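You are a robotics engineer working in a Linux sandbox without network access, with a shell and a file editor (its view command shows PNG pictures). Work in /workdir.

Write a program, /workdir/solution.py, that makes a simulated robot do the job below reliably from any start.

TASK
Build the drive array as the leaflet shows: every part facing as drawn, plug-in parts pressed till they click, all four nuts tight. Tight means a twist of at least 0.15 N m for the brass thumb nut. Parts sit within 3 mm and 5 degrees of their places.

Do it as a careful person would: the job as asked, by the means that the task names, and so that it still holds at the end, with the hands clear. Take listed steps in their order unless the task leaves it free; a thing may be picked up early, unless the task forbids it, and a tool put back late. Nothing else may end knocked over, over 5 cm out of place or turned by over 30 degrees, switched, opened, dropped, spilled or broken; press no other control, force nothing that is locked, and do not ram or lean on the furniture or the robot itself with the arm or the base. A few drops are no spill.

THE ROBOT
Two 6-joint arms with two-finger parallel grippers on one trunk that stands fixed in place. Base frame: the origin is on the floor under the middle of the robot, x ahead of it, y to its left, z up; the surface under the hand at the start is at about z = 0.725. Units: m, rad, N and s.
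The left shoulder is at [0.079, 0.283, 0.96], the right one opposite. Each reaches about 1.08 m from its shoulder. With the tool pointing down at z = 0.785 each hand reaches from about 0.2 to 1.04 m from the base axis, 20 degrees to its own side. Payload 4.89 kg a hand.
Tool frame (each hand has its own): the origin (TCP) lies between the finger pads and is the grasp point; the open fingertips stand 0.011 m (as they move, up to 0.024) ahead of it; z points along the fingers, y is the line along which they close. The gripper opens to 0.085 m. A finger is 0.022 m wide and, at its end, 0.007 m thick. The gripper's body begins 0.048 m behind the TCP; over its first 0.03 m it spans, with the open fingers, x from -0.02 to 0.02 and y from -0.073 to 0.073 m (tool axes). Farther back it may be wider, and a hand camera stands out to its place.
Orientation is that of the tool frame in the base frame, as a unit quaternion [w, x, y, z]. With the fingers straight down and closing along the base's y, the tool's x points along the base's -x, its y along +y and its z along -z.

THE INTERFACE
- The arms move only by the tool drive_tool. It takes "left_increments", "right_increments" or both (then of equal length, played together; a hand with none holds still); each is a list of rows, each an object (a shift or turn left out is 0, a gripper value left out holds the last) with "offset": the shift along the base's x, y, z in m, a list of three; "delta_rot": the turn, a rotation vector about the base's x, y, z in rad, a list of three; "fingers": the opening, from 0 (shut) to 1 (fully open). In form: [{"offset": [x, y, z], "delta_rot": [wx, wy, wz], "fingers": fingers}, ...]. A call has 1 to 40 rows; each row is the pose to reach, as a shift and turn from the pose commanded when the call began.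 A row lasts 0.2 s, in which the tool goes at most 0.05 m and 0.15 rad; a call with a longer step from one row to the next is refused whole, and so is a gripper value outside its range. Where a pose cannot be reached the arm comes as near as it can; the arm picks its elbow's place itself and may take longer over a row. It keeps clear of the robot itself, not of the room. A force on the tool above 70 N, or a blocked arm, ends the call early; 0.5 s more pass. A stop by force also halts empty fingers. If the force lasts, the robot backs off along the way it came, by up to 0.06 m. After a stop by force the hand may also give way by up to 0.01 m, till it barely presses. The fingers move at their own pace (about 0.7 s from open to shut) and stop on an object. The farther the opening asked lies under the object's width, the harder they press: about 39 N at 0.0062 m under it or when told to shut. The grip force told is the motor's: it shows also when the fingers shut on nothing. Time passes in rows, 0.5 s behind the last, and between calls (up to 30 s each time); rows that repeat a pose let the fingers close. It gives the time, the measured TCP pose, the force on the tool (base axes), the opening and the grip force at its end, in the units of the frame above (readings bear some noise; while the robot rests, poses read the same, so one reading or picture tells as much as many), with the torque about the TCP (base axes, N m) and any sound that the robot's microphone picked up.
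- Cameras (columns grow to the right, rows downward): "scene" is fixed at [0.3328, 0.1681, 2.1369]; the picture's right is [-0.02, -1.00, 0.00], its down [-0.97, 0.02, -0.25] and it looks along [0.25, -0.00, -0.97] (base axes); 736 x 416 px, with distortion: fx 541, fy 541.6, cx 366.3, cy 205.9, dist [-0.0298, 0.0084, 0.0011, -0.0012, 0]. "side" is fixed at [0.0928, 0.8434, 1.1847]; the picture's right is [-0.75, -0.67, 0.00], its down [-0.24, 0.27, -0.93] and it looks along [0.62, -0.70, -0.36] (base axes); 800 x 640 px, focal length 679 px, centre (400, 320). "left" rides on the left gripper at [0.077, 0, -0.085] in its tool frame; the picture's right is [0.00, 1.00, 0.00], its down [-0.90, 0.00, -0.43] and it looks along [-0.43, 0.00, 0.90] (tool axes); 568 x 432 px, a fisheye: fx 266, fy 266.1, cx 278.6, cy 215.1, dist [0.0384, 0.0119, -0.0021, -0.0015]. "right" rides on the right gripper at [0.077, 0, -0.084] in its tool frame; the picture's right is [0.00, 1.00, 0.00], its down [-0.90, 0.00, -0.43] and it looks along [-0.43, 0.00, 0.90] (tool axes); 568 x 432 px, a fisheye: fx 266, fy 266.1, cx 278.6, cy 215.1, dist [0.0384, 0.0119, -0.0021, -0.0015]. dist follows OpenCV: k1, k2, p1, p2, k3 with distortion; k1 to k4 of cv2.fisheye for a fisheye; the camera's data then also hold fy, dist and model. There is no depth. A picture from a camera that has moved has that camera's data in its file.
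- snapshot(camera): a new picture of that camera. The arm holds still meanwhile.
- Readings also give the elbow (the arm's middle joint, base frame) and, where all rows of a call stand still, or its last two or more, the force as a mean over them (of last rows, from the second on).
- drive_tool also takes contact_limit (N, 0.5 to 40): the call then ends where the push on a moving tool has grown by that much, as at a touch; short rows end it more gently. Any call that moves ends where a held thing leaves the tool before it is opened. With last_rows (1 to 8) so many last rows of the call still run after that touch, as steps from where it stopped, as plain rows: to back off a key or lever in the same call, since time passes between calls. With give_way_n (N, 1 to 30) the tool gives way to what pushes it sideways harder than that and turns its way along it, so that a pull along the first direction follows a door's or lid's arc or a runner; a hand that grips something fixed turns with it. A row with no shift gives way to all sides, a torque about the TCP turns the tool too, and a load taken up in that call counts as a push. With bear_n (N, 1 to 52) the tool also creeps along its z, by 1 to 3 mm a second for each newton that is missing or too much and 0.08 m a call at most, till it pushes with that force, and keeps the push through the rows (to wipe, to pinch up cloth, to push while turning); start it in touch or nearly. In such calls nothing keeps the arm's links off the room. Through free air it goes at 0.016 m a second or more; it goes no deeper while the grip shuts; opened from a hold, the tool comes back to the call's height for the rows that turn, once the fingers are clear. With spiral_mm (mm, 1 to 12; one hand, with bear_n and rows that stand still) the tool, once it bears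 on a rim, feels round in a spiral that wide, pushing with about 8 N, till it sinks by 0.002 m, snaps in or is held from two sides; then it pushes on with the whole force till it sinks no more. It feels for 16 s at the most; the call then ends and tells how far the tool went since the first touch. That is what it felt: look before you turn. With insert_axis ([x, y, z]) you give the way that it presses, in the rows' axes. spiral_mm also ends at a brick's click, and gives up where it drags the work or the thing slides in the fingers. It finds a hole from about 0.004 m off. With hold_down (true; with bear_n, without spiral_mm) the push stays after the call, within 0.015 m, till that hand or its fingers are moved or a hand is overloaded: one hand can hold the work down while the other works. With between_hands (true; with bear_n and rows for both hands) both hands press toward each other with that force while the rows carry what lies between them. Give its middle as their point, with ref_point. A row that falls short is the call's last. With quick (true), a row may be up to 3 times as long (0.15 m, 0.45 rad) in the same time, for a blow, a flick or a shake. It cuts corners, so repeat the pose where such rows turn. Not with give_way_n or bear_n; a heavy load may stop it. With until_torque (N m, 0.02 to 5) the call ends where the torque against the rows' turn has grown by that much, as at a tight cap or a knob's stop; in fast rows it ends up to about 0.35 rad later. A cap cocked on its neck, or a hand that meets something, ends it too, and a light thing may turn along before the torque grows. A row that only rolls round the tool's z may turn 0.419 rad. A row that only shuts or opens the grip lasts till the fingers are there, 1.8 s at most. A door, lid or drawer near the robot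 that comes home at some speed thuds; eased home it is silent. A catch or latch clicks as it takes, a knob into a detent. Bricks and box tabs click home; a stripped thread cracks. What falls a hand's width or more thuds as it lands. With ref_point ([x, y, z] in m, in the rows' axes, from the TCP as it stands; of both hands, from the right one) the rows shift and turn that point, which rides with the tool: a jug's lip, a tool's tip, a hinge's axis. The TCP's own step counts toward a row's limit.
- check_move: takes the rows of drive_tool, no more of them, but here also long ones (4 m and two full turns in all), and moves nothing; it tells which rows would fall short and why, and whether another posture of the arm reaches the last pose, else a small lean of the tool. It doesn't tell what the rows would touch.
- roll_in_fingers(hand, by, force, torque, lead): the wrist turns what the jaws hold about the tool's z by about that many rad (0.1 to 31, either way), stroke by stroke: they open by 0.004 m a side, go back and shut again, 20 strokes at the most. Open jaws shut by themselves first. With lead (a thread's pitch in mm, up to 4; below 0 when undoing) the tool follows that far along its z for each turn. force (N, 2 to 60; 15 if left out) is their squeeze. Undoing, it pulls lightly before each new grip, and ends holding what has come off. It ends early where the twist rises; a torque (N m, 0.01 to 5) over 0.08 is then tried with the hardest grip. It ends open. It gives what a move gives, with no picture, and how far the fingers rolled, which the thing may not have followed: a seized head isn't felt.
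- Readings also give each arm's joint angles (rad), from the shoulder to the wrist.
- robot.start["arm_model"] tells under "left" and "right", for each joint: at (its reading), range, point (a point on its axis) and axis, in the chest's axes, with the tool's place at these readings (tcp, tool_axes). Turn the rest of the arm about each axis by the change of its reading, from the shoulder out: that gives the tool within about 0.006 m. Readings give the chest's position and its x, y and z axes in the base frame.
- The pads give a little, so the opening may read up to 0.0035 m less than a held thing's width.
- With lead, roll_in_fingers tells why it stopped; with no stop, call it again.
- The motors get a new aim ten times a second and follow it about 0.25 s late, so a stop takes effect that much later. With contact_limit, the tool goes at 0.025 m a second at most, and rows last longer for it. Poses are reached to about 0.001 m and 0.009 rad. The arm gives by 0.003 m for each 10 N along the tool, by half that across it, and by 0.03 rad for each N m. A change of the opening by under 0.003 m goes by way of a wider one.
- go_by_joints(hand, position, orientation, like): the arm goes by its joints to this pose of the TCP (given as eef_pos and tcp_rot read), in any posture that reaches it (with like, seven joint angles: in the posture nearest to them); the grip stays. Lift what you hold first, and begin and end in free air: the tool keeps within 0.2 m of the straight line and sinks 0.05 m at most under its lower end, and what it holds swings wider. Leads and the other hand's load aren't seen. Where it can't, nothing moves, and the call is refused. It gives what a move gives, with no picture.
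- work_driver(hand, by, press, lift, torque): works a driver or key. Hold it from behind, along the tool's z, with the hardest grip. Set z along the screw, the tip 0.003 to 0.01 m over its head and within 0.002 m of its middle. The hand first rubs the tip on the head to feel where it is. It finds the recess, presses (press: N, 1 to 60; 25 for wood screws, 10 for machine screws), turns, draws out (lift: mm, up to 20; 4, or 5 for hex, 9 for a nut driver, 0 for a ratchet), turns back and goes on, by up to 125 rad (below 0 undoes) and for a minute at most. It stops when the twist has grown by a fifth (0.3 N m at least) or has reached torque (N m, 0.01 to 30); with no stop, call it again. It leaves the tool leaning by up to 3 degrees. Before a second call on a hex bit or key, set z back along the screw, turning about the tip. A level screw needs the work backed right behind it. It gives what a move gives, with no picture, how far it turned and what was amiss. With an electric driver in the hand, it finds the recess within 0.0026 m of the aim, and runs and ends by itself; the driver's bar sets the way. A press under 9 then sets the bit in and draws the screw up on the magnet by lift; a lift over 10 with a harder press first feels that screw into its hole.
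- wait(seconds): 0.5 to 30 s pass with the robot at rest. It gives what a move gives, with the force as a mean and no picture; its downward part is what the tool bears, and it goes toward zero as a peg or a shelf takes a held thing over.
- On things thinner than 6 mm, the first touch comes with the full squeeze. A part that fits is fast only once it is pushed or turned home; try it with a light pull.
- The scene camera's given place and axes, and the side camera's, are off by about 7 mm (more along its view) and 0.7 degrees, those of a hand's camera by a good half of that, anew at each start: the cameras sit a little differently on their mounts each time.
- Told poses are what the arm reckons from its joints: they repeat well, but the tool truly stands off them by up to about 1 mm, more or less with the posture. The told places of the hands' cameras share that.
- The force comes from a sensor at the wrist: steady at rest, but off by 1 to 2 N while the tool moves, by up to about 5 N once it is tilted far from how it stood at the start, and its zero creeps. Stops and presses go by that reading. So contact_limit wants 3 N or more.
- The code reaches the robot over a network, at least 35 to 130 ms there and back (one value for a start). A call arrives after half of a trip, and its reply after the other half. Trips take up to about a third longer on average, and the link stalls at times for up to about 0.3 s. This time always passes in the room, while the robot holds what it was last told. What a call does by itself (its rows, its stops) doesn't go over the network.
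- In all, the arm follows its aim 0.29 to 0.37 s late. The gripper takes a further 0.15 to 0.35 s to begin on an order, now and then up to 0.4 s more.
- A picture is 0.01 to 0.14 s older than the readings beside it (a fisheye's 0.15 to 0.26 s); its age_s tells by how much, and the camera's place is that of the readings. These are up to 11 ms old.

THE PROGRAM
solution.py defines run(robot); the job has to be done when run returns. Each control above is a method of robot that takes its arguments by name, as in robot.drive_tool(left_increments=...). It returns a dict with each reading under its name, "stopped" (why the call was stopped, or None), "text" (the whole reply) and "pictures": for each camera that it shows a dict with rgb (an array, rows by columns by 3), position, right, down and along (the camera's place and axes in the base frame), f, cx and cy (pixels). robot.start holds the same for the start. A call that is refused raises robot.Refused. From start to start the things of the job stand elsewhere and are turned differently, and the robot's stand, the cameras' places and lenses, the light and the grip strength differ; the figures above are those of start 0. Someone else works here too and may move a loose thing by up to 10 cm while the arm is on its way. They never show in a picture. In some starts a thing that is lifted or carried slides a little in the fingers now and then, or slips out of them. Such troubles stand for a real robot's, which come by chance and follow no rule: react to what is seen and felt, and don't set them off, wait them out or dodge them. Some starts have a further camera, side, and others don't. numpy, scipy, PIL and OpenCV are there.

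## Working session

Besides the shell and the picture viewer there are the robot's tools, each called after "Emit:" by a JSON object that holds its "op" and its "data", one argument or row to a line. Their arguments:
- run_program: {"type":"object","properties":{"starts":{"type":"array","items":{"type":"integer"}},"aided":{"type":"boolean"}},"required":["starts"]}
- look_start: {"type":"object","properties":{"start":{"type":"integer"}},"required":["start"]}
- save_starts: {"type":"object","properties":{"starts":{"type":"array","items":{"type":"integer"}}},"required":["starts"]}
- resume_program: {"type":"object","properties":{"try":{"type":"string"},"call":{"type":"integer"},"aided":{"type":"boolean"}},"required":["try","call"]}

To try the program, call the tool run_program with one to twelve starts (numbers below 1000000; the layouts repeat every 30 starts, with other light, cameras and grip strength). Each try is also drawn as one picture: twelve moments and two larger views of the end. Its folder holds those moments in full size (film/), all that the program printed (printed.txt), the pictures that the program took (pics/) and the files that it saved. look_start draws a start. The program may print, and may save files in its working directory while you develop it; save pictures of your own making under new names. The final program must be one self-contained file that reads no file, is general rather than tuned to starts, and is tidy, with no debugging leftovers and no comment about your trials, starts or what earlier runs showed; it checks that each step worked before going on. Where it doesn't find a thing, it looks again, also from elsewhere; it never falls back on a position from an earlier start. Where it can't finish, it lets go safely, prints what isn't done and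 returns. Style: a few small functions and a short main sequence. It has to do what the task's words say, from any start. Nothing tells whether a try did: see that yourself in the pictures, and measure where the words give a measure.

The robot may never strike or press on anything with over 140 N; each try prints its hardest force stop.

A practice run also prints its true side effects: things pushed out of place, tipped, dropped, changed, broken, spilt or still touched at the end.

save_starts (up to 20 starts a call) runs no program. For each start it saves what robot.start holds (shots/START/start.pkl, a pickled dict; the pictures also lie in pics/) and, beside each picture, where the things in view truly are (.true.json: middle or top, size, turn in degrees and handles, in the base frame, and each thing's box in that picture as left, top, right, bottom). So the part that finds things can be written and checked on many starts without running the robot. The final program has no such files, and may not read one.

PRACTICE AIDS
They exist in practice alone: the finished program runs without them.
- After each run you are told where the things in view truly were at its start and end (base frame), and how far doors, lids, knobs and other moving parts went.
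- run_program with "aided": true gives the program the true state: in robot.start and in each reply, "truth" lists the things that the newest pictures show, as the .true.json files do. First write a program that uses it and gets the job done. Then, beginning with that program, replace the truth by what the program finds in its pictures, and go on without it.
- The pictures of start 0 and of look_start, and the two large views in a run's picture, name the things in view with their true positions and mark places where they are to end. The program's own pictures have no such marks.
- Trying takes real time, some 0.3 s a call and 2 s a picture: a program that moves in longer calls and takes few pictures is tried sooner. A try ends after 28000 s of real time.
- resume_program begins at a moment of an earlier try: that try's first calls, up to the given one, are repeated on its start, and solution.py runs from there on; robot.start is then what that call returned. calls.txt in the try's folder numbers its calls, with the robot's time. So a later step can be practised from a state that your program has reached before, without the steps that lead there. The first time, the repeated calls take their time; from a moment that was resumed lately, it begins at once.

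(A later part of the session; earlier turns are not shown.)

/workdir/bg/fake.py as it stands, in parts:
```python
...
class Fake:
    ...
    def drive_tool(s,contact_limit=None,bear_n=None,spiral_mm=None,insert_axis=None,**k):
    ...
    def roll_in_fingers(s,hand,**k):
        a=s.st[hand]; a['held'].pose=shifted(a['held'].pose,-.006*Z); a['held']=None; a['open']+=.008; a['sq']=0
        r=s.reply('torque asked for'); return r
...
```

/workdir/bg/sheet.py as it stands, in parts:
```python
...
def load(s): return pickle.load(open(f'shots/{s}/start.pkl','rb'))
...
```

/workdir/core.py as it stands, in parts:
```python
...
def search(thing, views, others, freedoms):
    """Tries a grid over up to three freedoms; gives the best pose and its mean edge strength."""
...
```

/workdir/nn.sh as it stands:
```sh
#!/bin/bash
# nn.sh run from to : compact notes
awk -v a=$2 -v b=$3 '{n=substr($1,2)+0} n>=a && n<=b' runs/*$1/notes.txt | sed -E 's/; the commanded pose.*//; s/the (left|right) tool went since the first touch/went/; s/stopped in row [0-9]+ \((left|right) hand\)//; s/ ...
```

```bash
cd /workdir; cat > se.py <<'EOF'
import re,glob,numpy as np,collections
def num(s): return np.array(re.sub(r'(?<!e)-',' -',s).split(),float)
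D=collections.defaultdict(list); G=[]
for f in sorted(glob.glob('runs/01[2345]_*/notes.txt')):
    kind=None
    for l in open(f):
        if m:=re.search(r"===== \('([\w ]+)'",l): kind=m[1]
        elif m:=re.search(r'#(\d+) +seated \[([^]]*)\]\[([^]]*)\] (\S+) (\S+)',l): D[kind].append((float(m[4]),float(m[5]),f[5:8]+':'+f[14:17]))
        elif m:=re.search(r'#(\d+) guess ([a-z ]+) \[.*\] (\d+),(\d+) (\S+)',l): G.append((m[2][:5],int(m[3]),int(m[4]),round(float(m[5]),2),f[5:8]+':'+f[14:17]))
for k,v in D.items():
    a=np.array([x[:2] for x in v]); print(k,len(v),'share',np.percentile(a[:,0],[0,5,20,50]).round(2),'agr',np.percentile(a[:,1],[0,5,20,50]).round(2))
for k in sorted({g[0] for g in G}): print(k,' '.join(f'{g[1]},{g[2]}' for g in sorted(G,key=lambda g:-g[3]) if g[0]==k))
EOF
python se.py | cut -c1-600; ./nn.sh 015_start205 165 215 | grep -v "locate\|in hand" | head -30
```

```text
battery 27 share [0.83 0.98 1.   1.  ] agr [0.59 0.72 0.77 0.8 ]
memory module 52 share [0.74 0.85 0.92 0.97] agr [0.33 0.39 0.44 0.56]
heat sink 26 share [0.53 0.53 0.64 0.7 ] agr [0.79 0.82 0.83 0.88]
boot stick 26 share [0.49 0.56 0.78 0.86] agr [0.37 0.43 0.5  0.61]
controller card 26 share [0.16 0.4  0.49 0.62] agr [0.38 0.41 0.46 0.55]
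fan 50 share [0.03 0.18 0.32 0.46] agr [0.18 0.22 0.3  0.57]
dust filter 24 share [0.77 0.82 0.99 1.  ] agr [0.55 0.66 0.87 0.95]
drive 87 share [0.38 0.46 0.51 0.65] agr [0.51 0.53 0.59 0.63]
top plate 21 share [0.88 0.9  0.92 0.95] agr [0.57 0.59 0.61 0.67]
nut 78 share [0.23 0.76 0.86 0.9 ] agr [0.6  0.62 0.65 0.72]
batte 76,76 64,76 21,1 0,0
contr 21,2
drive 61,45 52,45 50,44 51,42 22,14 17,16 17,14 16,30 31,52
dust  79,89 50,73 38,66 25,12
fan 53,10
heat  15,3 0,0 0,0
memor 75,42
nut 93,76 92,70 80,68 69,76 65,79 58,81 57,80 56,78 45,55 32,20 12,38 15,14 15,11 15,12 14,14 23,4 27,2 16,3 10,3 8,1 7,1 15,0 16,1 19,1 0,2 0,1 0,0 6,0 0,1 3,0 0,0 0,0 12,0
#172 guess controller card [746.3 91.7 751. ][-88.6 0. 0. ] 21,2 0.031
#172 found controller card [775. -29.8 732.5][-134.5 -0. 90. ] 
#172 pass controller card [775. -29.8 732.5][-134.5 -0. 90. ] 0.07 [0. 10.3 27. ][-90. 90. 0.] [20. 0. 66.3][180. 0. 180.]
#185 shut [754.7 -10.1 742.8][-44.7 0.4 -179.9] F [0.1 -0.9 0.2] open 70.0 grip 30.3 
#192 shut [609.6 17.7 1038.4][-127.7 -0.4 179.7] F [-1. -0.9 -0.1] open 1.6 grip 23.6 
#196 over rel [0.2 0.7 40. ][0.2 0. 0.2] F [-0.1 0.1 -0.3] open 1.6 grip 22.8 
#197 touch rel [0.4 0.1 4.5][0.2 0. 0.2] F [0.1 -0.3 0.5] open 1.6 grip 23.5 CONTACT15
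#199 found controller card [831.3 -58.7 733. ][-91. 0. 0.] 
#199 ===== ('controller card', 64, -47.3, 26) right tilt 0.2 width 0.001 0.019 0.012 0.37
#206 shut [829.6 -75.4 798.8][-90.3 -11.6 -179.6] F [-0.6 -0.4 0.7] open 1.6 grip 23.1 
#212 over rel [-0.1 0.2 35.1][0.2 -0. -0.1] F [-1.1 -0.3 0.4] open 1.6 grip 23.1 
#213 touch rel [0.3 0.3 25.2][-0.3 0.1 -0.1] F [-0.6 0.1 -1.4] open 1.6 grip 22.9 CONTACT6
#214 spiral rel [0.7 1.9 17.7][-0.3 -0.2 0.5] F [-0.9 -0.6 1.2] open 1.6 grip 23.1 went: [0.000, 0.0, -0.005] | : SANK
```

```bash
cd /workdir; python - <<'EOF'
import pickle,re,glob,collections
s=pickle.load(open('shots/0/start.pkl','rb')); print(s['arm_model']['left']['range'])
R=collections.Counter()
for f in sorted(glob.glob('runs/01[245]_*/notes.txt')):
    sp=None
    for l in open(f):
        if 'over rel' in l: sp=False; tot=0
        elif 'spiral rel' in l: sp=True
        elif m:=re.search(r'!! roll_in_fingers.*rolled: (\S+).*(asked for|nothing)',l): R[sp,'lost' if m[2]=='nothing' else 'late' if float(m[1])>5.5 else 'ok']+=1
print(R)
EOF
sed -n '370,374p' runs/015_start180/calls.txt | cut -c1-200; ls exp*.py
cat > solution.py <<'EOF'
import numpy as np
def run(robot):
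    side='left'
    def say(l,r): print(l,np.round(np.array(r[side+'_eef_pos'])*1000,1),np.round(r[side+'_wrist_force'],1),np.round(r[side+'_torque'],2),r[side+'_opening'],round(r[side+'_joint angles'][-1],2),' | '.join(x for x in r['text'].split('\n') if not x.startswith(('left','right','chest','time_s')))[:230])
    def drive(l,rows,**o): r=robot.drive_tool(**{side+'_increments':rows},**o); say(l,r); return r
    say('start',robot.start)
    def pull():
        r=drive('pull',[{'offset':[0,0,.001*k]} for k in range(1,6)],contact_limit=5)
        return r['stopped']
    drive('press',[{}]*3,bear_n=10)
    pull()
    for k in range(3):
        drive('press',[{}]*3,bear_n=8)
        drive('turn',[{'delta_rot':[0,0,-.2*j]} for j in range(1,5)],bear_n=8)
        if pull(): break
    drive('press',[{}]*3,bear_n=3)
    for k in range(4):
        r=robot.roll_in_fingers(hand=side,by=31,torque=.25,lead=1.0); say('roll',r)
        if r['stopped'] or 'asked for' in r['text']: break
EOF
```

```text
[[-2.96706, 2.96706], [-1.65806, 1.95477], [0.0, 0.0], [0.03491, 2.86234], [-1.15192, 4.76475], [-2.96706, 2.96706], [-3.05433, 3.05433]]
Counter({(False, 'ok'): 26, (True, 'ok'): 16, (False, 'late'): 6, (False, 'lost'): 6})
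370 1111.5 s snapshot
371 1123.3 s drive_tool
372 1125.4 s drive_tool
373 1146.2 s roll_in_fingers
374 1147.7 s drive_tool
exp1.py
exp2.py
exp3.py
exp4.py
exp5.py
exp6.py
exp_head.py
```

```bash
cd /workdir; ls; wc -l src/*; cat solution.py | tail -60; ps aux | grep python | head
```

```text
ba.py
base_dev.py
bg
build.sh
cal24.pkl
cal9.pkl
core.py
dbg.py
drops.py
dv.py
e1.py
ed.py
exp1.py
exp2.py
exp3.py
exp4.py
exp5.py
exp6.py
exp_head.py
faces.py
fake.py
fk2.py
fk3.py
geo.py
ih.py
leaf.py
lf.py
lg.py
m1.py
m2.py
m3.py
map.py
nn.sh
ortho.py
pics
pl.py
pp.sh
runs
rv.py
s1.py
se.py
sheet.py
shots
show.py
solution.py
sp.py
src
src_011
src_014
src_015
start0
sv.py
sv2.py
sv3.py
sweep.pkl
sweep.py
t1.py
t10.py
t2.py
t3.py
t4.py
t5.py
t6.py
t7.py
t8.py
t9.py
tr.py
tr2.py
v
v1.py
wb.py
why.py
   73 src/a_head.py
  248 src/b_models.py
  220 src/c_vision.py
  296 src/c_xfind.py
  137 src/d_arm.py
  258 src/f_plan.py
  227 src/g_bench.py
  331 src/h_steps.py
   30 src/z_main.py
 1820 total
import numpy as np
def run(robot):
    side='left'
    def say(l,r): print(l,np.round(np.array(r[side+'_eef_pos'])*1000,1),np.round(r[side+'_wrist_force'],1),np.round(r[side+'_torque'],2),r[side+'_opening'],round(r[side+'_joint angles'][-1],2),' | '.join(x for x in r['text'].split('\n') if not x.startswith(('left','right','chest','time_s')))[:230])
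    def drive(l,rows,**o): r=robot.drive_tool(**{side+'_increments':rows},**o); say(l,r); return r
    say('start',robot.start)
    def pull():
        r=drive('pull',[{'offset':[0,0,.001*k]} for k in range(1,6)],contact_limit=5)
        return r['stopped']
    drive('press',[{}]*3,bear_n=10)
    pull()
    for k in range(3):
        drive('press',[{}]*3,bear_n=8)
        drive('turn',[{'delta_rot':[0,0,-.2*j]} for j in range(1,5)],bear_n=8)
        if pull(): break
    drive('press',[{}]*3,bear_n=3)
    for k in range(4):
        r=robot.roll_in_fingers(hand=side,by=31,torque=.25,lead=1.0); say('roll',r)
        if r['stopped'] or 'asked for' in r['text']: break
agent    27756  0.0  0.0   4320  2632 ?        S    06:34   0:00 grep python
```

```bash
cd /workdir; cat src/h_steps.py src/z_main.py
```

```text
# ---------------------------------------------------------------- handling

def grasp(bench, plan):
    """Looks at a part twice on the way down to it and shuts the fingers; True if they are on it."""
    arm, thing, grip, planned = plan.arm, plan.thing, plan.grip, plan.thing.part(plan.slot)
    target = planned.pose @ grip.pose
    bench.use(arm)
    views = bench.look_from(thing, AROUND[::2]) if thing.kind == 'fan' or thing.fallen else []
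    bench.travel(bench.raised(target), plan.opening)
    for leeway, height in ((0.012, 0.04), (0.004, 0)):
        views.append(arm.view())
        if thing.fallen and thing.kind == 'nut' and not height:
            seen = settled(tumbled(thing, thing.middle, views, bench.others(thing)))
            thing.pose = seen.pose if seen.pose[:3, 2] @ thing.pose[:3, 2] < 0.8 else thing.pose
        locate(bench, thing, views, leeway)
        part = thing.part(plan.slot)
        pose, others = part.pose @ grip.pose, apart_from(bench.things, thing, plan.slot)
        shift, turn = length((pose - target)[:3, 3]), length(turn_between(target, pose))
        if turn > 0.4 or shift + turn / 30 > 0.0015 and not room_for(arm, part, grip, others):
            raise Trouble(f'the {part.kind} needs another grip')
        if height:
            bench.go([arm.above(pose, height)])
    if not shut_on(bench, part, grip, pose):
        grip.cost += 0.4
        return False
    return True


def shut_on(bench, part, grip, pose):
    """Goes gently down to a pose and shuts the fingers; True if they are on the part."""
    arm = bench.arm
    pose = shifted(pose, -1.5 * MM * Z * (2 * (part.middle[2] - lowest([part])) < 0.007))
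    if arm.follow([pose], step=0.005, contact_limit=6) and length((arm.pose - pose)[:3, 3]) > 0.003:
        say(arm, 'bumped')  # DBG
        return False
    arm.open_to(0)
    say(arm, 'shut')  # DBG
    widths = [one.width for one in [grip, *grips_of(part)] if one.slant < ROUGH]
    return (any(abs(arm.opening - width) < min(0.003, width / 2) for width in widths)
            or grip.slant >= ROUGH and arm.opening > part.model.size.min() / 2)


def take_hold(arm, part, grip):
    """Notes that a part is in the hand. Closing centres it between the fingers; the rest of the miss stays."""
    miss = inverse(part.pose @ grip.pose) @ arm.pose
    pose = grip.pose @ pose_of(miss[:3, 3] * (1, 0, 1), turn_between(np.eye(4), miss) * Y)
    arm.held, arm.grip, arm.heard = part, Grip(pose, min(grip.width, arm.opening + MM), grip.slant, 0), ''


def pick_up(bench, plan):
    arm, thing = plan.arm, plan.thing
    if not grasp(bench, plan):
        let_go(bench, plan.opening)
        look_again(bench, thing)
        raise Trouble(f'the fingers missed the {thing.part(plan.slot).kind}')
    take_hold(arm, thing.part(plan.slot), plan.grip)
    thing.load = tuple(slot for slot in thing.load if slot != plan.slot)
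    bench.things = bench.others(arm.held)
    bench.go([shifted(arm.pose, 0.025 * Z)], step=0.005, contact_limit=25)


def let_go(bench, opening):
    """Opens the fingers and rises clear."""
    bench.arm.held = None
    bench.arm.open_to(opening)
    bench.go([shifted(bench.arm.pose, 0.02 * Z), bench.raised(bench.arm.pose)], step=0.02)


def height_over(arm, goal):
    return (arm.part.pose - goal)[2, 3]


def lower(arm, goal, mouth, near):
    """Lowers the held part to a goal. Where it stops farther off than near, it feels for the way in."""
    target = goal @ arm.grip.pose
    say(arm, 'over', goal)  # DBG
    arm.follow([shifted(target, (mouth + 3 * MM) * Z), shifted(target, -0.008 * Z)], step=0.003, contact_limit=4)
    say(arm, 'touch', goal)  # DBG
    if 'snap' not in arm.heard and height_over(arm, goal) > near:
        arm.drive([arm.pose] * 3, bear_n=10, spiral_mm=3, insert_axis=[0, 0, -1])
        say(arm, 'spiral', goal)  # DBG


def set_down(bench, goal, opening):
    """Puts the held part down."""
    arm, part = bench.arm, bench.arm.held
    bench.travel(arm.above(goal @ arm.grip.pose, 0.04))
    lower(arm, goal, 0.016, 0.008)
    in_doubt = height_over(arm, goal) > 0.008 or arm.grip.slant >= ROUGH or not upright(part.at(goal))
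    let_go(bench, opening)
    if in_doubt:
        seek_anew(bench, Thing(part.kind, goal, fallen=True))
    else:
        part.fallen = arm.grip.slant >= ASKEW
        enter(bench, part, goal)


def put_aside(bench, plan):
    pick_up(bench, plan)
    set_down(bench, plan.goal, plan.release)


def pass_on(bench, giving, taking):
    """One hand picks up a lying part and holds it upright; the other takes it and sets it down."""
    giver, taker = giving.arm, taking.arm
    pick_up(bench, giving)
    bench.travel(giving.goal @ giver.grip.pose)
    part = giver.part
    bench.use(taker)
    bench.travel(shifted(part.pose @ taking.grip.pose, 0.04 * Z), taking.opening)
    in_hand(bench, taker.view(), part)  # DBG
    if not shut_on(bench, part, taking.grip, part.pose @ taking.grip.pose):
        taking.grip.cost += 0.4
        let_go(bench, taking.opening)
        raise Trouble(f'the {part.kind} could not be passed on')
    take_hold(taker, part, taking.grip)
    part.pose, giver.held = taking.goal, None
    giver.open_to(giving.release)
    giver.follow([giver.pose @ pose_of(-0.12 * Z), giver.home])
    set_down(bench, taking.goal, taking.release)


def recover(bench):
    """After a step that went wrong: puts back what the hands hold, lifts them clear, and notes what got away."""
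    for arm in list(bench.arms):
        if arm is bench.arm or arm.held:
            bench.use(arm)
            if arm.squeeze > 5 and not arm.held:
                arm.open_to(arm.opening + 0.006)
            bench.travel(bench.raised(arm.pose))
        if arm.held:
            set_down(bench, arm.held.pose, min(arm.grip.width + 0.009, WIDE_OPEN))
        if arm.dropped:
            arm.dropped, bench.missing = None, [arm.dropped, *bench.missing]


def drag(bench, plan):
    arm, thing = plan.arm, plan.thing
    if not grasp(bench, plan):
        let_go(bench, plan.opening)
        raise Trouble(f'the fingers missed the {thing.kind}')
    start = arm.pose
    for _ in range(2):
        arm.follow([shifted(start, (plan.goal - thing.pose)[:3, 3] * (1, 1, 0))], step=0.008)
        say(arm, 'slid')  # DBG
    shift = (arm.pose - start)[:3, 3] * (1, 1, 0)
    thing.pose = shifted(thing.pose, shift)
    bench.slid[thing] += shift
    let_go(bench, plan.release)
    locate(bench, thing, [arm.view()], 0.012)


def clear_way(bench, thing, goal):
    """Sets aside the small parts in a thing's way, and those that it would hem in at its goal."""
    sweep = sweep_of(thing, goal)
    for part in [one for one in bench.things if one.kind in SMALL]:
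        there = Thing(thing.kind, goal, tuple(SEATS) if (thing.kind, part.kind) == ('base', 'nut') else thing.load)
        if in_the_way(thing, goal, part) or not able_arms(bench.arms, [there, *bench.things], part):
            beside = [keeps_off([stood(part, spot, np.eye(4))], sweep, 0.06) for spot in bench.spots]
            if plan := plan_aside(bench.arms, bench.things, part, bench.spots[beside]):
                note('clear', part, txt(plan.goal))  # DBG
                put_aside(bench, plan)


def slide(bench, thing, serves):
    """Slides the base or the tray over the table till it serves; False if there is no way to."""
    plan = plan_slide(bench.arms, bench.things, thing, bench.slid[thing], serves, bench.spots)
    if plan:
        note('slide', thing, (plan.goal - thing.pose)[:3, 3])  # DBG
        clear_way(bench, thing, plan.goal)
        drag(bench, plan)
    return bool(plan)


# ---------------------------------------------------------------- building

def posts_in_reach(bench, base, spare):
    return all(max(arm.slack(pointing_down(base.part(seat).pose[:3, 3] + 0.05 * Z, 0))
                   for arm in bench.arms) > spare for seat in SEATS[-len(POSTS):])


def make_room(bench):
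    """Brings the posts into reach, and frees the parts that the hand cannot get at beside the kit."""
    base = bench.base
    stuck = [one for one in bench.things if one.kind in SMALL and not able_arms(bench.arms, bench.things, one)]
    if not (posts_in_reach(bench, base, 0.009) and keeps_off([base], stuck, 0.045)):
        slide(bench, base, lambda there: posts_in_reach(bench, there, 0.014) and keeps_off([there], stuck, 0.05))
    clear_way(bench, base, base.pose)


def sources(things, kind):
    """Where parts of a kind are that are not yet fitted: each a thing and its slot, or none."""
    return [(thing, slot) for thing in things if thing.kind != 'base'
            for slot in (None, *thing.load) if thing.part(slot).kind == kind]


def hands_out(bench, others, slot, seated, tray):
    """Whether, with the tray there, one part can go to its seat and the others can be gripped."""
    return (all(able_arms(bench.arms, others, tray, one) for one in tray.load[::-1])
            and plan_fitting(bench.arms, others, tray, slot, seated))


def ease(bench, thing, slot, seated):
    """Brings a part nearer to being fitted: slides its tray, stands it in a slot, or puts it down anew."""
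    arms, things, spots = bench.arms, bench.things, bench.spots
    if slot:
        return slide(bench, thing, functools.partial(hands_out, bench, bench.others(thing), slot, seated))
    slots = [holder.part(slot).pose for holder, slot in vacancies(things, thing.kind)]
    flat = slots and length(askew(thing)) < 0.25
    if plans := flat and plan_passing(arms, things, thing, slots):
        note('pass', thing, plans[0].grip.width, txt(plans[0].grip.pose), txt(plans[1].grip.pose))  # DBG
        pass_on(bench, *plans)
        return True
    plan = (flat and plan_move(arms, things, thing, None, slots, ROUGH - 0.01)
            or not slots and plan_regrip(arms, things, thing, spots, seated)
            or plan_aside(arms, things, thing, spots, [RESTS[k] for k in range(6) if not (slots and k == 0)])
            or plan_aside(arms, things, thing, spots, [turn_of(thing.pose)], None, np.inf))
    if plan:
        note('relay', thing, txt(plan.goal), plan.arm.side, plan.grip.width, plan.grip.slant)  # DBG
        put_aside(bench, plan)
    return bool(plan)


def plan_seat(bench, seat):
    """A way to bring a part straight into a seat; where there is none, it makes one. Fallen parts go first."""
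    for _ in range(5):
        seated, found = bench.base.part(seat), sources(bench.things, seat[0])
        found = [source for source in found if source[0].fallen] or found
        plans = [plan for source in found if (plan := plan_fitting(bench.arms, bench.things, *source, seated))]
        if plans:
            return min(plans, key=lambda plan: plan.cost)
        if not any(ease(bench, *source, seated) for source in found):
            for thing in dict(found):
                (seek_anew if thing.fallen else look_again)(bench, thing)
            for thing, _ in sources(bench.missing, seat[0])[:1]:
                seek(bench, thing)
    raise Trouble(f'the {seat[0]} cannot be brought to its seat')


def hover(bench, place):
    """Brings the held part to just over its place in the base, looking at the base on the way."""
    arm, base, views = bench.arm, bench.base, []
    bench.travel(bench.raised(base.pose @ place @ arm.grip.pose))
    for leeway, height in ((0.008, 18), (0.003, 10)):
        if arm.held.kind != 'top plate':
            views.append(arm.view())
            locate(bench, base, views, leeway)
            in_hand(bench, views[-1])  # DBG
        over = shifted(base.pose @ place @ arm.grip.pose, (MOUTHS[arm.held.kind] + height) * MM * Z)
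        if arm.follow([over], step=0.005, contact_limit=6):
            return bench.go([shifted(arm.pose, 0.005 * Z)])


def insert(bench, place):
    """Brings the held part into its seat, with a new look whenever it sticks at the mouth."""
    arm, kind = bench.arm, bench.arm.held.kind
    mouth, near = MOUTHS[kind] * MM, -1 if kind in CLICKING else 0.0072 if kind == 'nut' else 0.0025
    for _ in range(3):
        arm.heard = ''
        hover(bench, place)
        lower(arm, bench.base.pose @ place, mouth, near)
        wedged = 0.007 if 'held from two sides' in arm.heard else 0.002
        if 'snap' in arm.heard or height_over(arm, bench.base.pose @ place) < 0.6 * mouth + wedged:
            return
        bench.go([shifted(arm.pose, 0.02 * Z)], step=0.01)
    raise Trouble(f'the {kind} does not go in')


def press_home(bench, seat):
    """Presses a part home with the fingertips, and feels whether it is down."""
    arm, pose = plan_press(bench.arms, bench.things, bench.base.part(seat))
    bench.presses[seat] += 1
    bench.use(arm)
    bench.travel(arm.above(pose, max(MOUTHS[seat[0]] * MM, 0.02)), 0)
    arm.heard = ''
    arm.follow([shifted(pose, 0.015 * Z), shifted(pose, -0.016 * Z)], step=0.002,
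               contact_limit=35 if seat[0] in CLICKING else 8)
    height = gap(Thing('hand', arm.pose, shape=gripper(0)), [bench.base.part(seat)], 0.1)
    note('  poke rel', np.array([0, 0, round(height * 1000, 1)]), arm.force, 'snap' * ('snap' in arm.heard))  # DBG
    bench.go([shifted(arm.pose, 0.02 * Z), bench.raised(arm.pose)], step=0.02)
    if 'snap' not in arm.heard and height > 0.0025:
        part = bench.base.part(seat)
        arm.drop(part.at(shifted(part.pose, height * Z)), 'does not go home')


def screw_down(bench, place):
    """Turns the held nut till it is tight."""
    arm = bench.arm
    for _ in range(6):
        text = arm.call('roll_in_fingers', hand=arm.side, by=31, torque=0.25, lead=1.0)['text']
        say(arm, 'rolled', bench.base.pose @ place)  # DBG
        if 'torque asked for' in text:
            return
    arm.drop(arm.part, 'does not get tight')


def fetch(bench, seat):
    """Fetches a part and puts it into its seat; True if it is heard or felt to be home."""
    base = bench.base
    if not base.load or not posts_in_reach(bench, base, 0.009):
        make_room(bench)
    plan = plan_seat(bench, seat)
    arm, place = plan.arm, inverse(base.pose) @ plan.goal
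    note('=====', seat, arm.side, 'tilt', plan.grip.slant, 'width', plan.grip.width, plan.opening, plan.release, round(plan.cost, 2))  # DBG
    if seat[0] == 'top plate':
        bench.use(arm)
        locate(bench, base, bench.look_from(base, AROUND_BASE[:5:4]), 0.008)
    pick_up(bench, plan)
    bench.presses[seat] = 0
    insert(bench, place)
    home = 'snap' in arm.heard if seat[0] in CLICKING else height_over(arm, base.pose @ place) < 0.0025
    if seat[0] == 'nut':
        screw_down(bench, place)
    let_go(bench, max(plan.release, arm.opening))
    return home or seat[0] == 'nut'


def fit_part(bench, seat):
    """Fills a seat, once all is known that could be in the way. A part that has fallen into it is pressed."""
    while lost := [thing for thing in bench.missing if thing.fallen or thing.kind not in SMALL]:
        seek(bench, lost[0])
    inside = [thing for thing, _ in sources(bench.things, seat[0])
              if thing.kind != 'nut' and lies_as(thing, bench.base.part(seat))]
    if inside and bench.presses[seat] < 2:
        bench.things.remove(inside[0])
        press_home(bench, seat)
    elif not fetch(bench, seat):
        press_home(bench, seat)
    seated(bench, seat)  # DBG
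    bench.base.load += (seat,)


def persist(bench, step, *arguments):
    """Does a step; where it goes wrong, puts things in order and tries again."""
    for tried in range(10):
        try:
            if tried:
                recover(bench)
            return step(bench, *arguments)
        except Trouble as trouble:
            print(f'Trouble: {trouble}.')
            note('Trouble:', trouble)  # DBG
    raise Trouble('giving up')


def withdraw(bench):
    recover(bench)
    bench.travel(bench.arm.home)


def run(robot):
    bench = Bench(robot)
    try:
        persist(bench, survey)
        for seat in SEATS:
            persist(bench, fit_part, seat)
    except Trouble:
        print('Not fitted:', ', '.join(seat[0] for seat in SEATS if seat not in bench.base.load))
    with contextlib.suppress(Trouble):
        persist(bench, withdraw)
```

```bash
cd /workdir; cat src/a_head.py src/b_models.py
```

```text
"""Builds the drive array as its leaflet shows.

Every thing is a small model of coloured solids. The models are fitted to the edges in the
pictures to find the things, and the same models keep the hands clear of them. The kit's own
axes: x to the right, y to the back, z up, with the origin in the middle of the underside.
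"""
import collections
import contextlib
import dataclasses
import functools
import itertools

import cv2
import numpy as np
from scipy.optimize import least_squares
from scipy.spatial.transform import Rotation

MM = 0.001
TABLE = 0.725
X, Y, Z = np.eye(3)


class Trouble(Exception):
    """A step did not work."""


# ---------------------------------------------------------------- poses

def pose_of(place=(0, 0, 0), turn=(0, 0, 0)):
    pose = np.eye(4)
    pose[:3, :3] = Rotation.from_rotvec(turn).as_matrix()
    pose[:3, 3] = place
    return pose


def shifted(pose, shift):
    return pose_of(shift) @ pose


def turned(pose, turn):
    """The pose turned about its own origin, by a rotation vector in the room's axes."""
    return pose_of(pose[:3, 3], turn) @ turn_of(pose)


def carry(pose, points):
    return np.asarray(points) @ pose[:3, :3].T + pose[:3, 3]


def turn_of(pose):
    return shifted(pose, -pose[:3, 3])


def turn_between(start, end):
    return Rotation.from_matrix(end[:3, :3] @ start[:3, :3].T).as_rotvec()


def swing_between(start, end):
    """The shortest turn from one direction to another."""
    normal = np.cross(start, end)
    return unit(normal) * np.arctan2(length(normal), start @ end)


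def yaw_of(pose):
    return np.arctan2(pose[1, 0], pose[0, 0])


def unit(vectors):
    return vectors / (np.linalg.norm(vectors, axis=-1, keepdims=True) + 1e-12)


inverse = np.linalg.inv
length = np.linalg.norm


# ---------------------------------------------------------------- models (sizes in mm)

# Colours as shares of the table's white. UNSEEN solids hide things and are kept clear of,
# but their looks are not relied on.
WHITE, UNSEEN = (1, 1, 1), (np.nan,) * 3
BLACK, DARK, STEEL, BRIGHT = (.12, .12, .12), (.22, .22, .22), (.55, .56, .58), (.8, .8, .82)
GREEN, CREAM, SLATE, BLUE = (.1, .32, .18), (.72, .68, .55), (.3, .37, .47), (.1, .27, .65)
YELLOW, BRASS, COPPER, ORANGE = (.95, .75, .1), (.7, .5, .12), (.55, .25, .12), (.75, .35, .12)
PURPLE, RED, CONTACTS = (.45, .17, .65), (.55, .12, .12), (.45, .38, .2)


def box(x, y, wide, deep, low, high, colour, round_about=-1):
    """A solid: a box, or a cylinder about the given axis."""
    return x - wide / 2, y - deep / 2, low, x + wide / 2, y + deep / 2, high, *colour, round_about


def frame(x, y, wide, deep, low, high, colour, wall=2.5):
    """Four walls, by their outer size."""
    return ([box(x + s * (wide - wall) / 2, y, wall, deep, low, high, colour) for s in (-1, 1)]
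            + [box(x, y + s * (deep - wall) / 2, wide, wall, low, high, colour) for s in (-1, 1)])


def guides(x, y, wide, deep, low, high, colour, lips=8):
    """Two channels that hold an upright part by its ends, by their outer size."""
    return [solid for s in (-1, 1) for solid in (
        box(x + s * (wide - 2.5) / 2, y, 2.5, deep, low, high, colour),
        box(x + s * (wide - lips) / 2, y - deep / 2 + 1, lips, 2, low, high, colour),
        box(x + s * (wide - lips) / 2, y + deep / 2 - 1, lips, 2, low, high, colour))]


def drive_cage(x, y, low, high, colour):
    """Two ribbed walls with four slots between them."""
    ribs = [(-28, 12.5), (0, 12.5), (28, 12.5), (-50.5, 2), (50.5, 2)]
    return [solid for s in (-1, 1) for solid in (
        box(x, y + s * 37.8, 103, 2, low, high, colour),
        *[box(x + at, y + s * 33.5, wide, 7, low, high, colour) for at, wide in ribs])]


class Model:
    """A set of solids."""

    def __init__(self, solids):
        rows = np.array(solids, float)
        self.low, self.high = rows[:, :3] * MM, rows[:, 3:6] * MM
        self.colour, self.round = rows[:, 6:9], rows[:, 9].astype(int)
        self.middles, self.halves = (self.low + self.high) / 2, (self.high - self.low) / 2
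        self.middle = (self.low.min(0) + self.high.max(0)) / 2
        self.size = self.high.max(0) - self.low.min(0)
        self.radius = length(self.size) / 2

    def outline(self):
        """Points along the edges, and the tangents there."""
        seen = np.flatnonzero(np.isfinite(self.colour[:, 0]))
        return np.hsplit(np.vstack([self.edges(i, MM + self.radius / 70) for i in seen]), 2)

    def edges(self, i, spacing):
        middle, half, rows = self.middles[i], self.halves[i], []
        for axis in range(3):
            a, b, c = np.roll(np.diag(half), -axis, axis=0)
            if self.round[i] < 0:
                count = int(2 * half[axis] / spacing)
                rows += [[*(middle + a * (2 * k + 1 - count) / count + b * s + c * t), *unit(a)]
                         for k in range(count) for s in (-1, 1) for t in (-1, 1)]
            elif self.round[i] == axis:
                for t in np.linspace(0, 2 * np.pi, max(12, int(7 * length(b) / spacing)), False):
                    rows += [[*(middle + a * s + b * np.cos(t) + c * np.sin(t)),
                              *unit(c * np.cos(t) - b * np.sin(t))] for s in (-1, 1)]
        return np.reshape(rows, (-1, 6))


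POSTS = [(-106, 71), (106, -71), (106, 71), (-106, -71)]
SOLIDS = {
    'base': [
        box(0, 0, 200, 130, 0, 3, UNSEEN), box(0, 0, 231, 161, 3, 21.5, DARK),
        box(0, 0, 229.5, 159.5, 21, 22.6, GREEN),
        box(66.2, 28, 30, 30, 22, 26, BRIGHT),
        *frame(66.1, 28, 44.6, 44.6, 22, 31.5, BLACK, 2), *frame(66.1, 64.1, 55.3, 23.7, 22, 32.5, BLACK),
        *[solid for y in (-5.2, -26.2) for solid in (
            box(64, y, 72, 8.5, 22, 32.5, CREAM), *guides(64, y, 74.5, 10, 22, 42.5, CREAM, 6))],
        box(64, -47.2, 48, 6.4, 22, 32.5, BLACK), *guides(64, -47.3, 76, 7.7, 22, 50.5, BLACK, 6),
        *frame(64, -69.6, 17.4, 10, 22, 35.5, BRIGHT, 2),
        *guides(-65, 50, 67, 21.6, 22, 51.5, BLACK), *guides(3, 50, 67, 21.6, 22, 51.5, BLACK),
        *guides(-38.2, -66.1, 119, 13, 22, 51.5, BLACK), *drive_cage(-40.2, -12, 22, 67, STEEL),
        *[box(x, -12, 9.8, 48.6, 22, 26.5, BLACK) for x in (-82, -54, -26, 2)],
        *[box(x, y, 11, 11, 22, 136, UNSEEN, 2) for x, y in POSTS],
        *[box(x, y, 6, 6, 136, 149, UNSEEN, 2) for x, y in POSTS]],
    'tray': [
        box(0, 0, 168, 150, 0, 8, SLATE), *guides(0, 60, 119, 12, 8, 20, SLATE),
        *[solid for x in (-41, 41) for solid in guides(x, 22, 67, 21, 8, 20, SLATE, 6)],
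        *[solid for x in (-41, 41) for solid in guides(x, -56, 75, 10, 8, 20, SLATE)],
        *guides(-38, -20, 76, 8, 8, 20, SLATE), *frame(42, -20, 18, 11, 8, 18, SLATE)],
    'rack': [box(0, 0, 124, 86, 0, 8, SLATE), box(0, 0, 84, 60, 7, 8.2, BLACK), *drive_cage(0, 0, 8, 24, SLATE)],
    'battery': [box(0, 0, 50, 18, 0, 20, YELLOW), box(17.5, 0, 5, 18.4, 3, 20.2, BLACK)],
    'memory module': [box(0, 0, 68, 4, 5, 30, BLUE), box(0, 0, 68, 1.6, 0, 5, CONTACTS),
                      box(0, -2, 35, 0.2, 10, 24, BRIGHT)],
    'heat sink': [box(0, 0, 40, 40, 0, 24, COPPER)],
    'boot stick': [box(0, 0, 17, 8, 12, 41, PURPLE), box(0, 0, 12, 4.5, 0, 12, BRIGHT),
                   box(0, -4, 8, 0.2, 18, 36, BRIGHT)],
    'controller card': [box(0, 0, 70, 1.6, 0, 54, RED), box(-12, -4, 30, 7, 15, 47, UNSEEN),
                        box(0, 0, 42, 1.7, 0, 4, CONTACTS), box(20, -1, 12, 1, 31, 43, BLACK)],
    'fan': [box(0, 0, 60, 15, 0, 60, BLACK), box(0, -7.5, 20, 0.4, 20, 40, ORANGE, 1)],
    'dust filter': [box(0, 0, 112, 6, 0, 56, WHITE), box(0, 0, 104, 6.2, 4, 52, DARK)],
    'drive': [box(0, 0, 9.5, 70, 0, 100, (.9, .9, .92)), box(4.5, 0, 0.6, 70, 0, 100, (.2, .26, .24)),
              box(-4.5, 0, 0.6, 70, 0, 82, (.62, .62, .62)), box(-4.5, 0, 0.6, 70, 82, 100, (.2, .38, .6))],
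    'top plate': [
        box(0, 0, 230, 160, 0, 3, STEEL), box(0, 0, 93, 13, 20, 28, BLACK),
        *[box(x, 0, 12, 13, 3, 20, BLACK) for x in (-40, 40)],
        *[box(x, y, 4, 36, 2, 3.1, BLACK) for x in range(-81, 82, 9) for y in (-42, 42)],
        *[box(x, y, 8, 8, 0, 3.1, UNSEEN, 2) for x, y in POSTS]],
    'nut': [box(0, 0, 22, 22, 6, 14, BRASS, 2), box(0, 0, 15, 15, 0, 6, BRASS, 2),
            box(0, 0, 6, 6, -0.1, 14.1, BLACK, 2)],
    'leaflet': [
        box(0, 0, 420, 300, -30, 0, WHITE), box(121, -105, 96, 66, 0, 0.1, STEEL),
        *[box(x, -30, 4, 258, 0, 0.1, DARK) for x in (-202, 40, 202)],
        *[box(x, 13, 4, 172, 0, 0.1, DARK) for x in (-121, -40, 121)],
        *[box(0, y, 404, 4, 0, 0.1, DARK) for y in (-142, -56, 30, 117)]],
    'wall': [box(0, 350, 4000, 60, 0, 2000, WHITE)],
}

# How many turns about the upright leave a part as it was.
SYMMETRY = {'heat sink': 2, 'top plate': 2, 'nut': 8}

# The turns that lay a part on each of its sides; the first leaves it upright.
RESTS = np.array([pose_of(turn=np.pi / 2 * turn) for turn in (0 * X, X, -X, Y, -Y, 2 * X)])
NUT_RESTS = np.array([pose_of(turn=lean * X) for lean in (0, 1.04, np.pi / 2, np.pi)])

# What the tray and the rack hold, and where (mm).
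HOLDS = {
    'tray': (('memory module', -41, -56, 8), ('memory module', 41, -56, 8),
             ('controller card', -38, -20, 8), ('boot stick', 42, -20, 8), ('dust filter', 0, 60, 8)),
    'rack': tuple(('drive', x, 0, 8) for x in (-42, -14, 14, 42)),
}


@functools.cache
def model_of(kind, load=()):
    """A thing's model, together with the parts that it carries."""
    return Model(SOLIDS[kind] + [np.add(solid, [*place, *place, 0, 0, 0, 0])
                                 for part, *place in load for solid in SOLIDS[part]])


def fingertip(opening):
    """How far the fingertips stand ahead of the TCP (m) at this opening (m)."""
    return np.sqrt(0.0575 ** 2 - (opening / 2 - 0.0057) ** 2) - 0.033


@functools.cache
def gripper(opening):
    """The hand's solids in the tool frame."""
    pad, tip, swing = opening / 2 / MM, fingertip(opening) / MM, opening / 0.085
    solids = [box(0, 0, 40, 76, -100, -48, UNSEEN), box(-43, 0, 26, 30, -118, -80, UNSEEN),
              box(55, 0, 46, 10, -125, -102, UNSEEN), box(0, 0, 76, 44, -290, -98, UNSEEN),
              box(0, 0, 44, 76, -290, -98, UNSEEN), box(0, 0, 62, 62, -290, -98, UNSEEN)]
    outer = np.linspace((pad + 25, tip - 50), (55.5 + 7 * swing, -65 - 22 * swing), 7)
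    inner = np.linspace((pad + 8, tip - 44), (13, -76), 7)
    for s in (-1, 1):
        solids += [box(0, s * (pad + 3.6), 22, 7.2, tip - 10, tip, UNSEEN),
                   box(0, s * (pad + 6), 22, 12, tip - 38, tip - 10, UNSEEN),
                   box(0, s * (pad + 14), 30, 20, tip - 52, tip - 38, UNSEEN),
                   *[box(0, s * y, 39, 14, z - 7, z + 7, UNSEEN) for y, z in inner[:5]],
                   box(0, s * 45, 30, 20, -92, -60, UNSEEN),
                   *[box(0, s * y, 30, 15, z - 7, z + 7, UNSEEN) for y, z in outer]]
    return Model(solids)


CAMERA_BOX = Model([box(82, 0, 38, 28, -115, -81, UNSEEN)])


class Thing:
    """A thing at a pose. Its load lists the parts that it carries, as (kind, x, y, z).

    A fallen part may lie any way, and on top of other things.
    """

    def __init__(self, kind, pose, load=(), shape=None, fallen=False):
        self.kind, self.pose, self.load, self.shape, self.fallen = kind, pose, load, shape, fallen
        self.album = []  # views of it without a load, each with the pose that it then had

    @property
    def model(self):
        return self.shape or model_of(self.kind, self.load)

    @property
    def middle(self):
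        return carry(self.pose, self.model.middle)

    @property
    def rest(self):
        """Which of the RESTS the thing is nearest to."""
        return int(np.argmax(RESTS[:, 2, :3] @ self.pose[2, :3]))

    def at(self, pose):
        return Thing(self.kind, pose, self.load, self.shape, self.fallen)

    def part(self, slot):
        """The part in a slot of this thing, or, with no slot, the thing itself."""
        return Thing(slot[0], self.pose @ pose_of(np.array(slot[1:]) * MM)) if slot else self


def cast(origin, rays, things):
    """How far each ray goes, and the colour that it meets."""
    depth, colour = np.full(len(rays), np.inf), np.ones((len(rays), 3))
    for thing in things:
        model, towards = thing.model, thing.middle - origin
        near = np.flatnonzero(length(np.cross(rays, towards), axis=1) < model.radius)
        if not near.size:
            continue
        start = carry(inverse(thing.pose), origin)
        way = (rays[near] @ thing.pose[:3, :3]).T[:, :, None] + 1e-12
        a, b = (model.low - start).T[:, None] / way, (model.high - start).T[:, None] / way
        enter, leave = np.minimum(a, b).max(0), np.maximum(a, b).min(0)
        for i in np.flatnonzero(model.round >= 0):
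            across = np.arange(3) != model.round[i]
            off, flat = (start - model.middles[i])[across], way[across, :, 0]
            square = (flat ** 2).sum(0)
            closest = -off @ flat / square
            chord = closest ** 2 - (off @ off - model.halves[i][across][0] ** 2) / square
            chord = np.sign(chord) * np.sqrt(abs(chord))
            enter[:, i] = np.maximum(enter[:, i], closest - chord)
            leave[:, i] = np.minimum(leave[:, i], closest + chord)
        enter[(enter > leave) | (enter < 0)] = np.inf
        first, reach = enter.argmin(1), enter.min(1)
        nearer = reach < depth[near]
        depth[near[nearer]], colour[near[nearer]] = reach[nearer], model.colour[first[nearer]]
    return depth, colour


def gap(thing, others, enough=0.02):
    """The least gap between a thing and the others (below 0 where they overlap)."""
    least, mine, middles = enough, thing.pose[:3, :3].T, carry(thing.pose, thing.model.middles)
    for other in others:
        theirs, model = other.pose[:3, :3].T, other.model
        apart = abs(carry(inverse(other.pose), middles) - model.middle) - model.size / 2
        near = (apart - thing.model.halves @ abs(mine @ theirs.T)).max(1) < least
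        if near.any():
            crossed = np.cross(mine[:, None], theirs).reshape(9, 3)
            axes = np.vstack([mine, theirs, unit(crossed[length(crossed, axis=1) > 0.01])]).T
            apart = (middles[near] @ axes)[:, None] - carry(other.pose, model.middles) @ axes
            spans = (thing.model.halves[near] @ abs(mine @ axes))[:, None] + model.halves @ abs(theirs @ axes)
            least = min(least, (abs(apart) - spans).max(2).min())
    return least


def lowest(things):
    return min((carry(thing.pose, thing.model.middles)[:, 2]
                - thing.model.halves @ abs(thing.pose[2, :3])).min() for thing in things)
```

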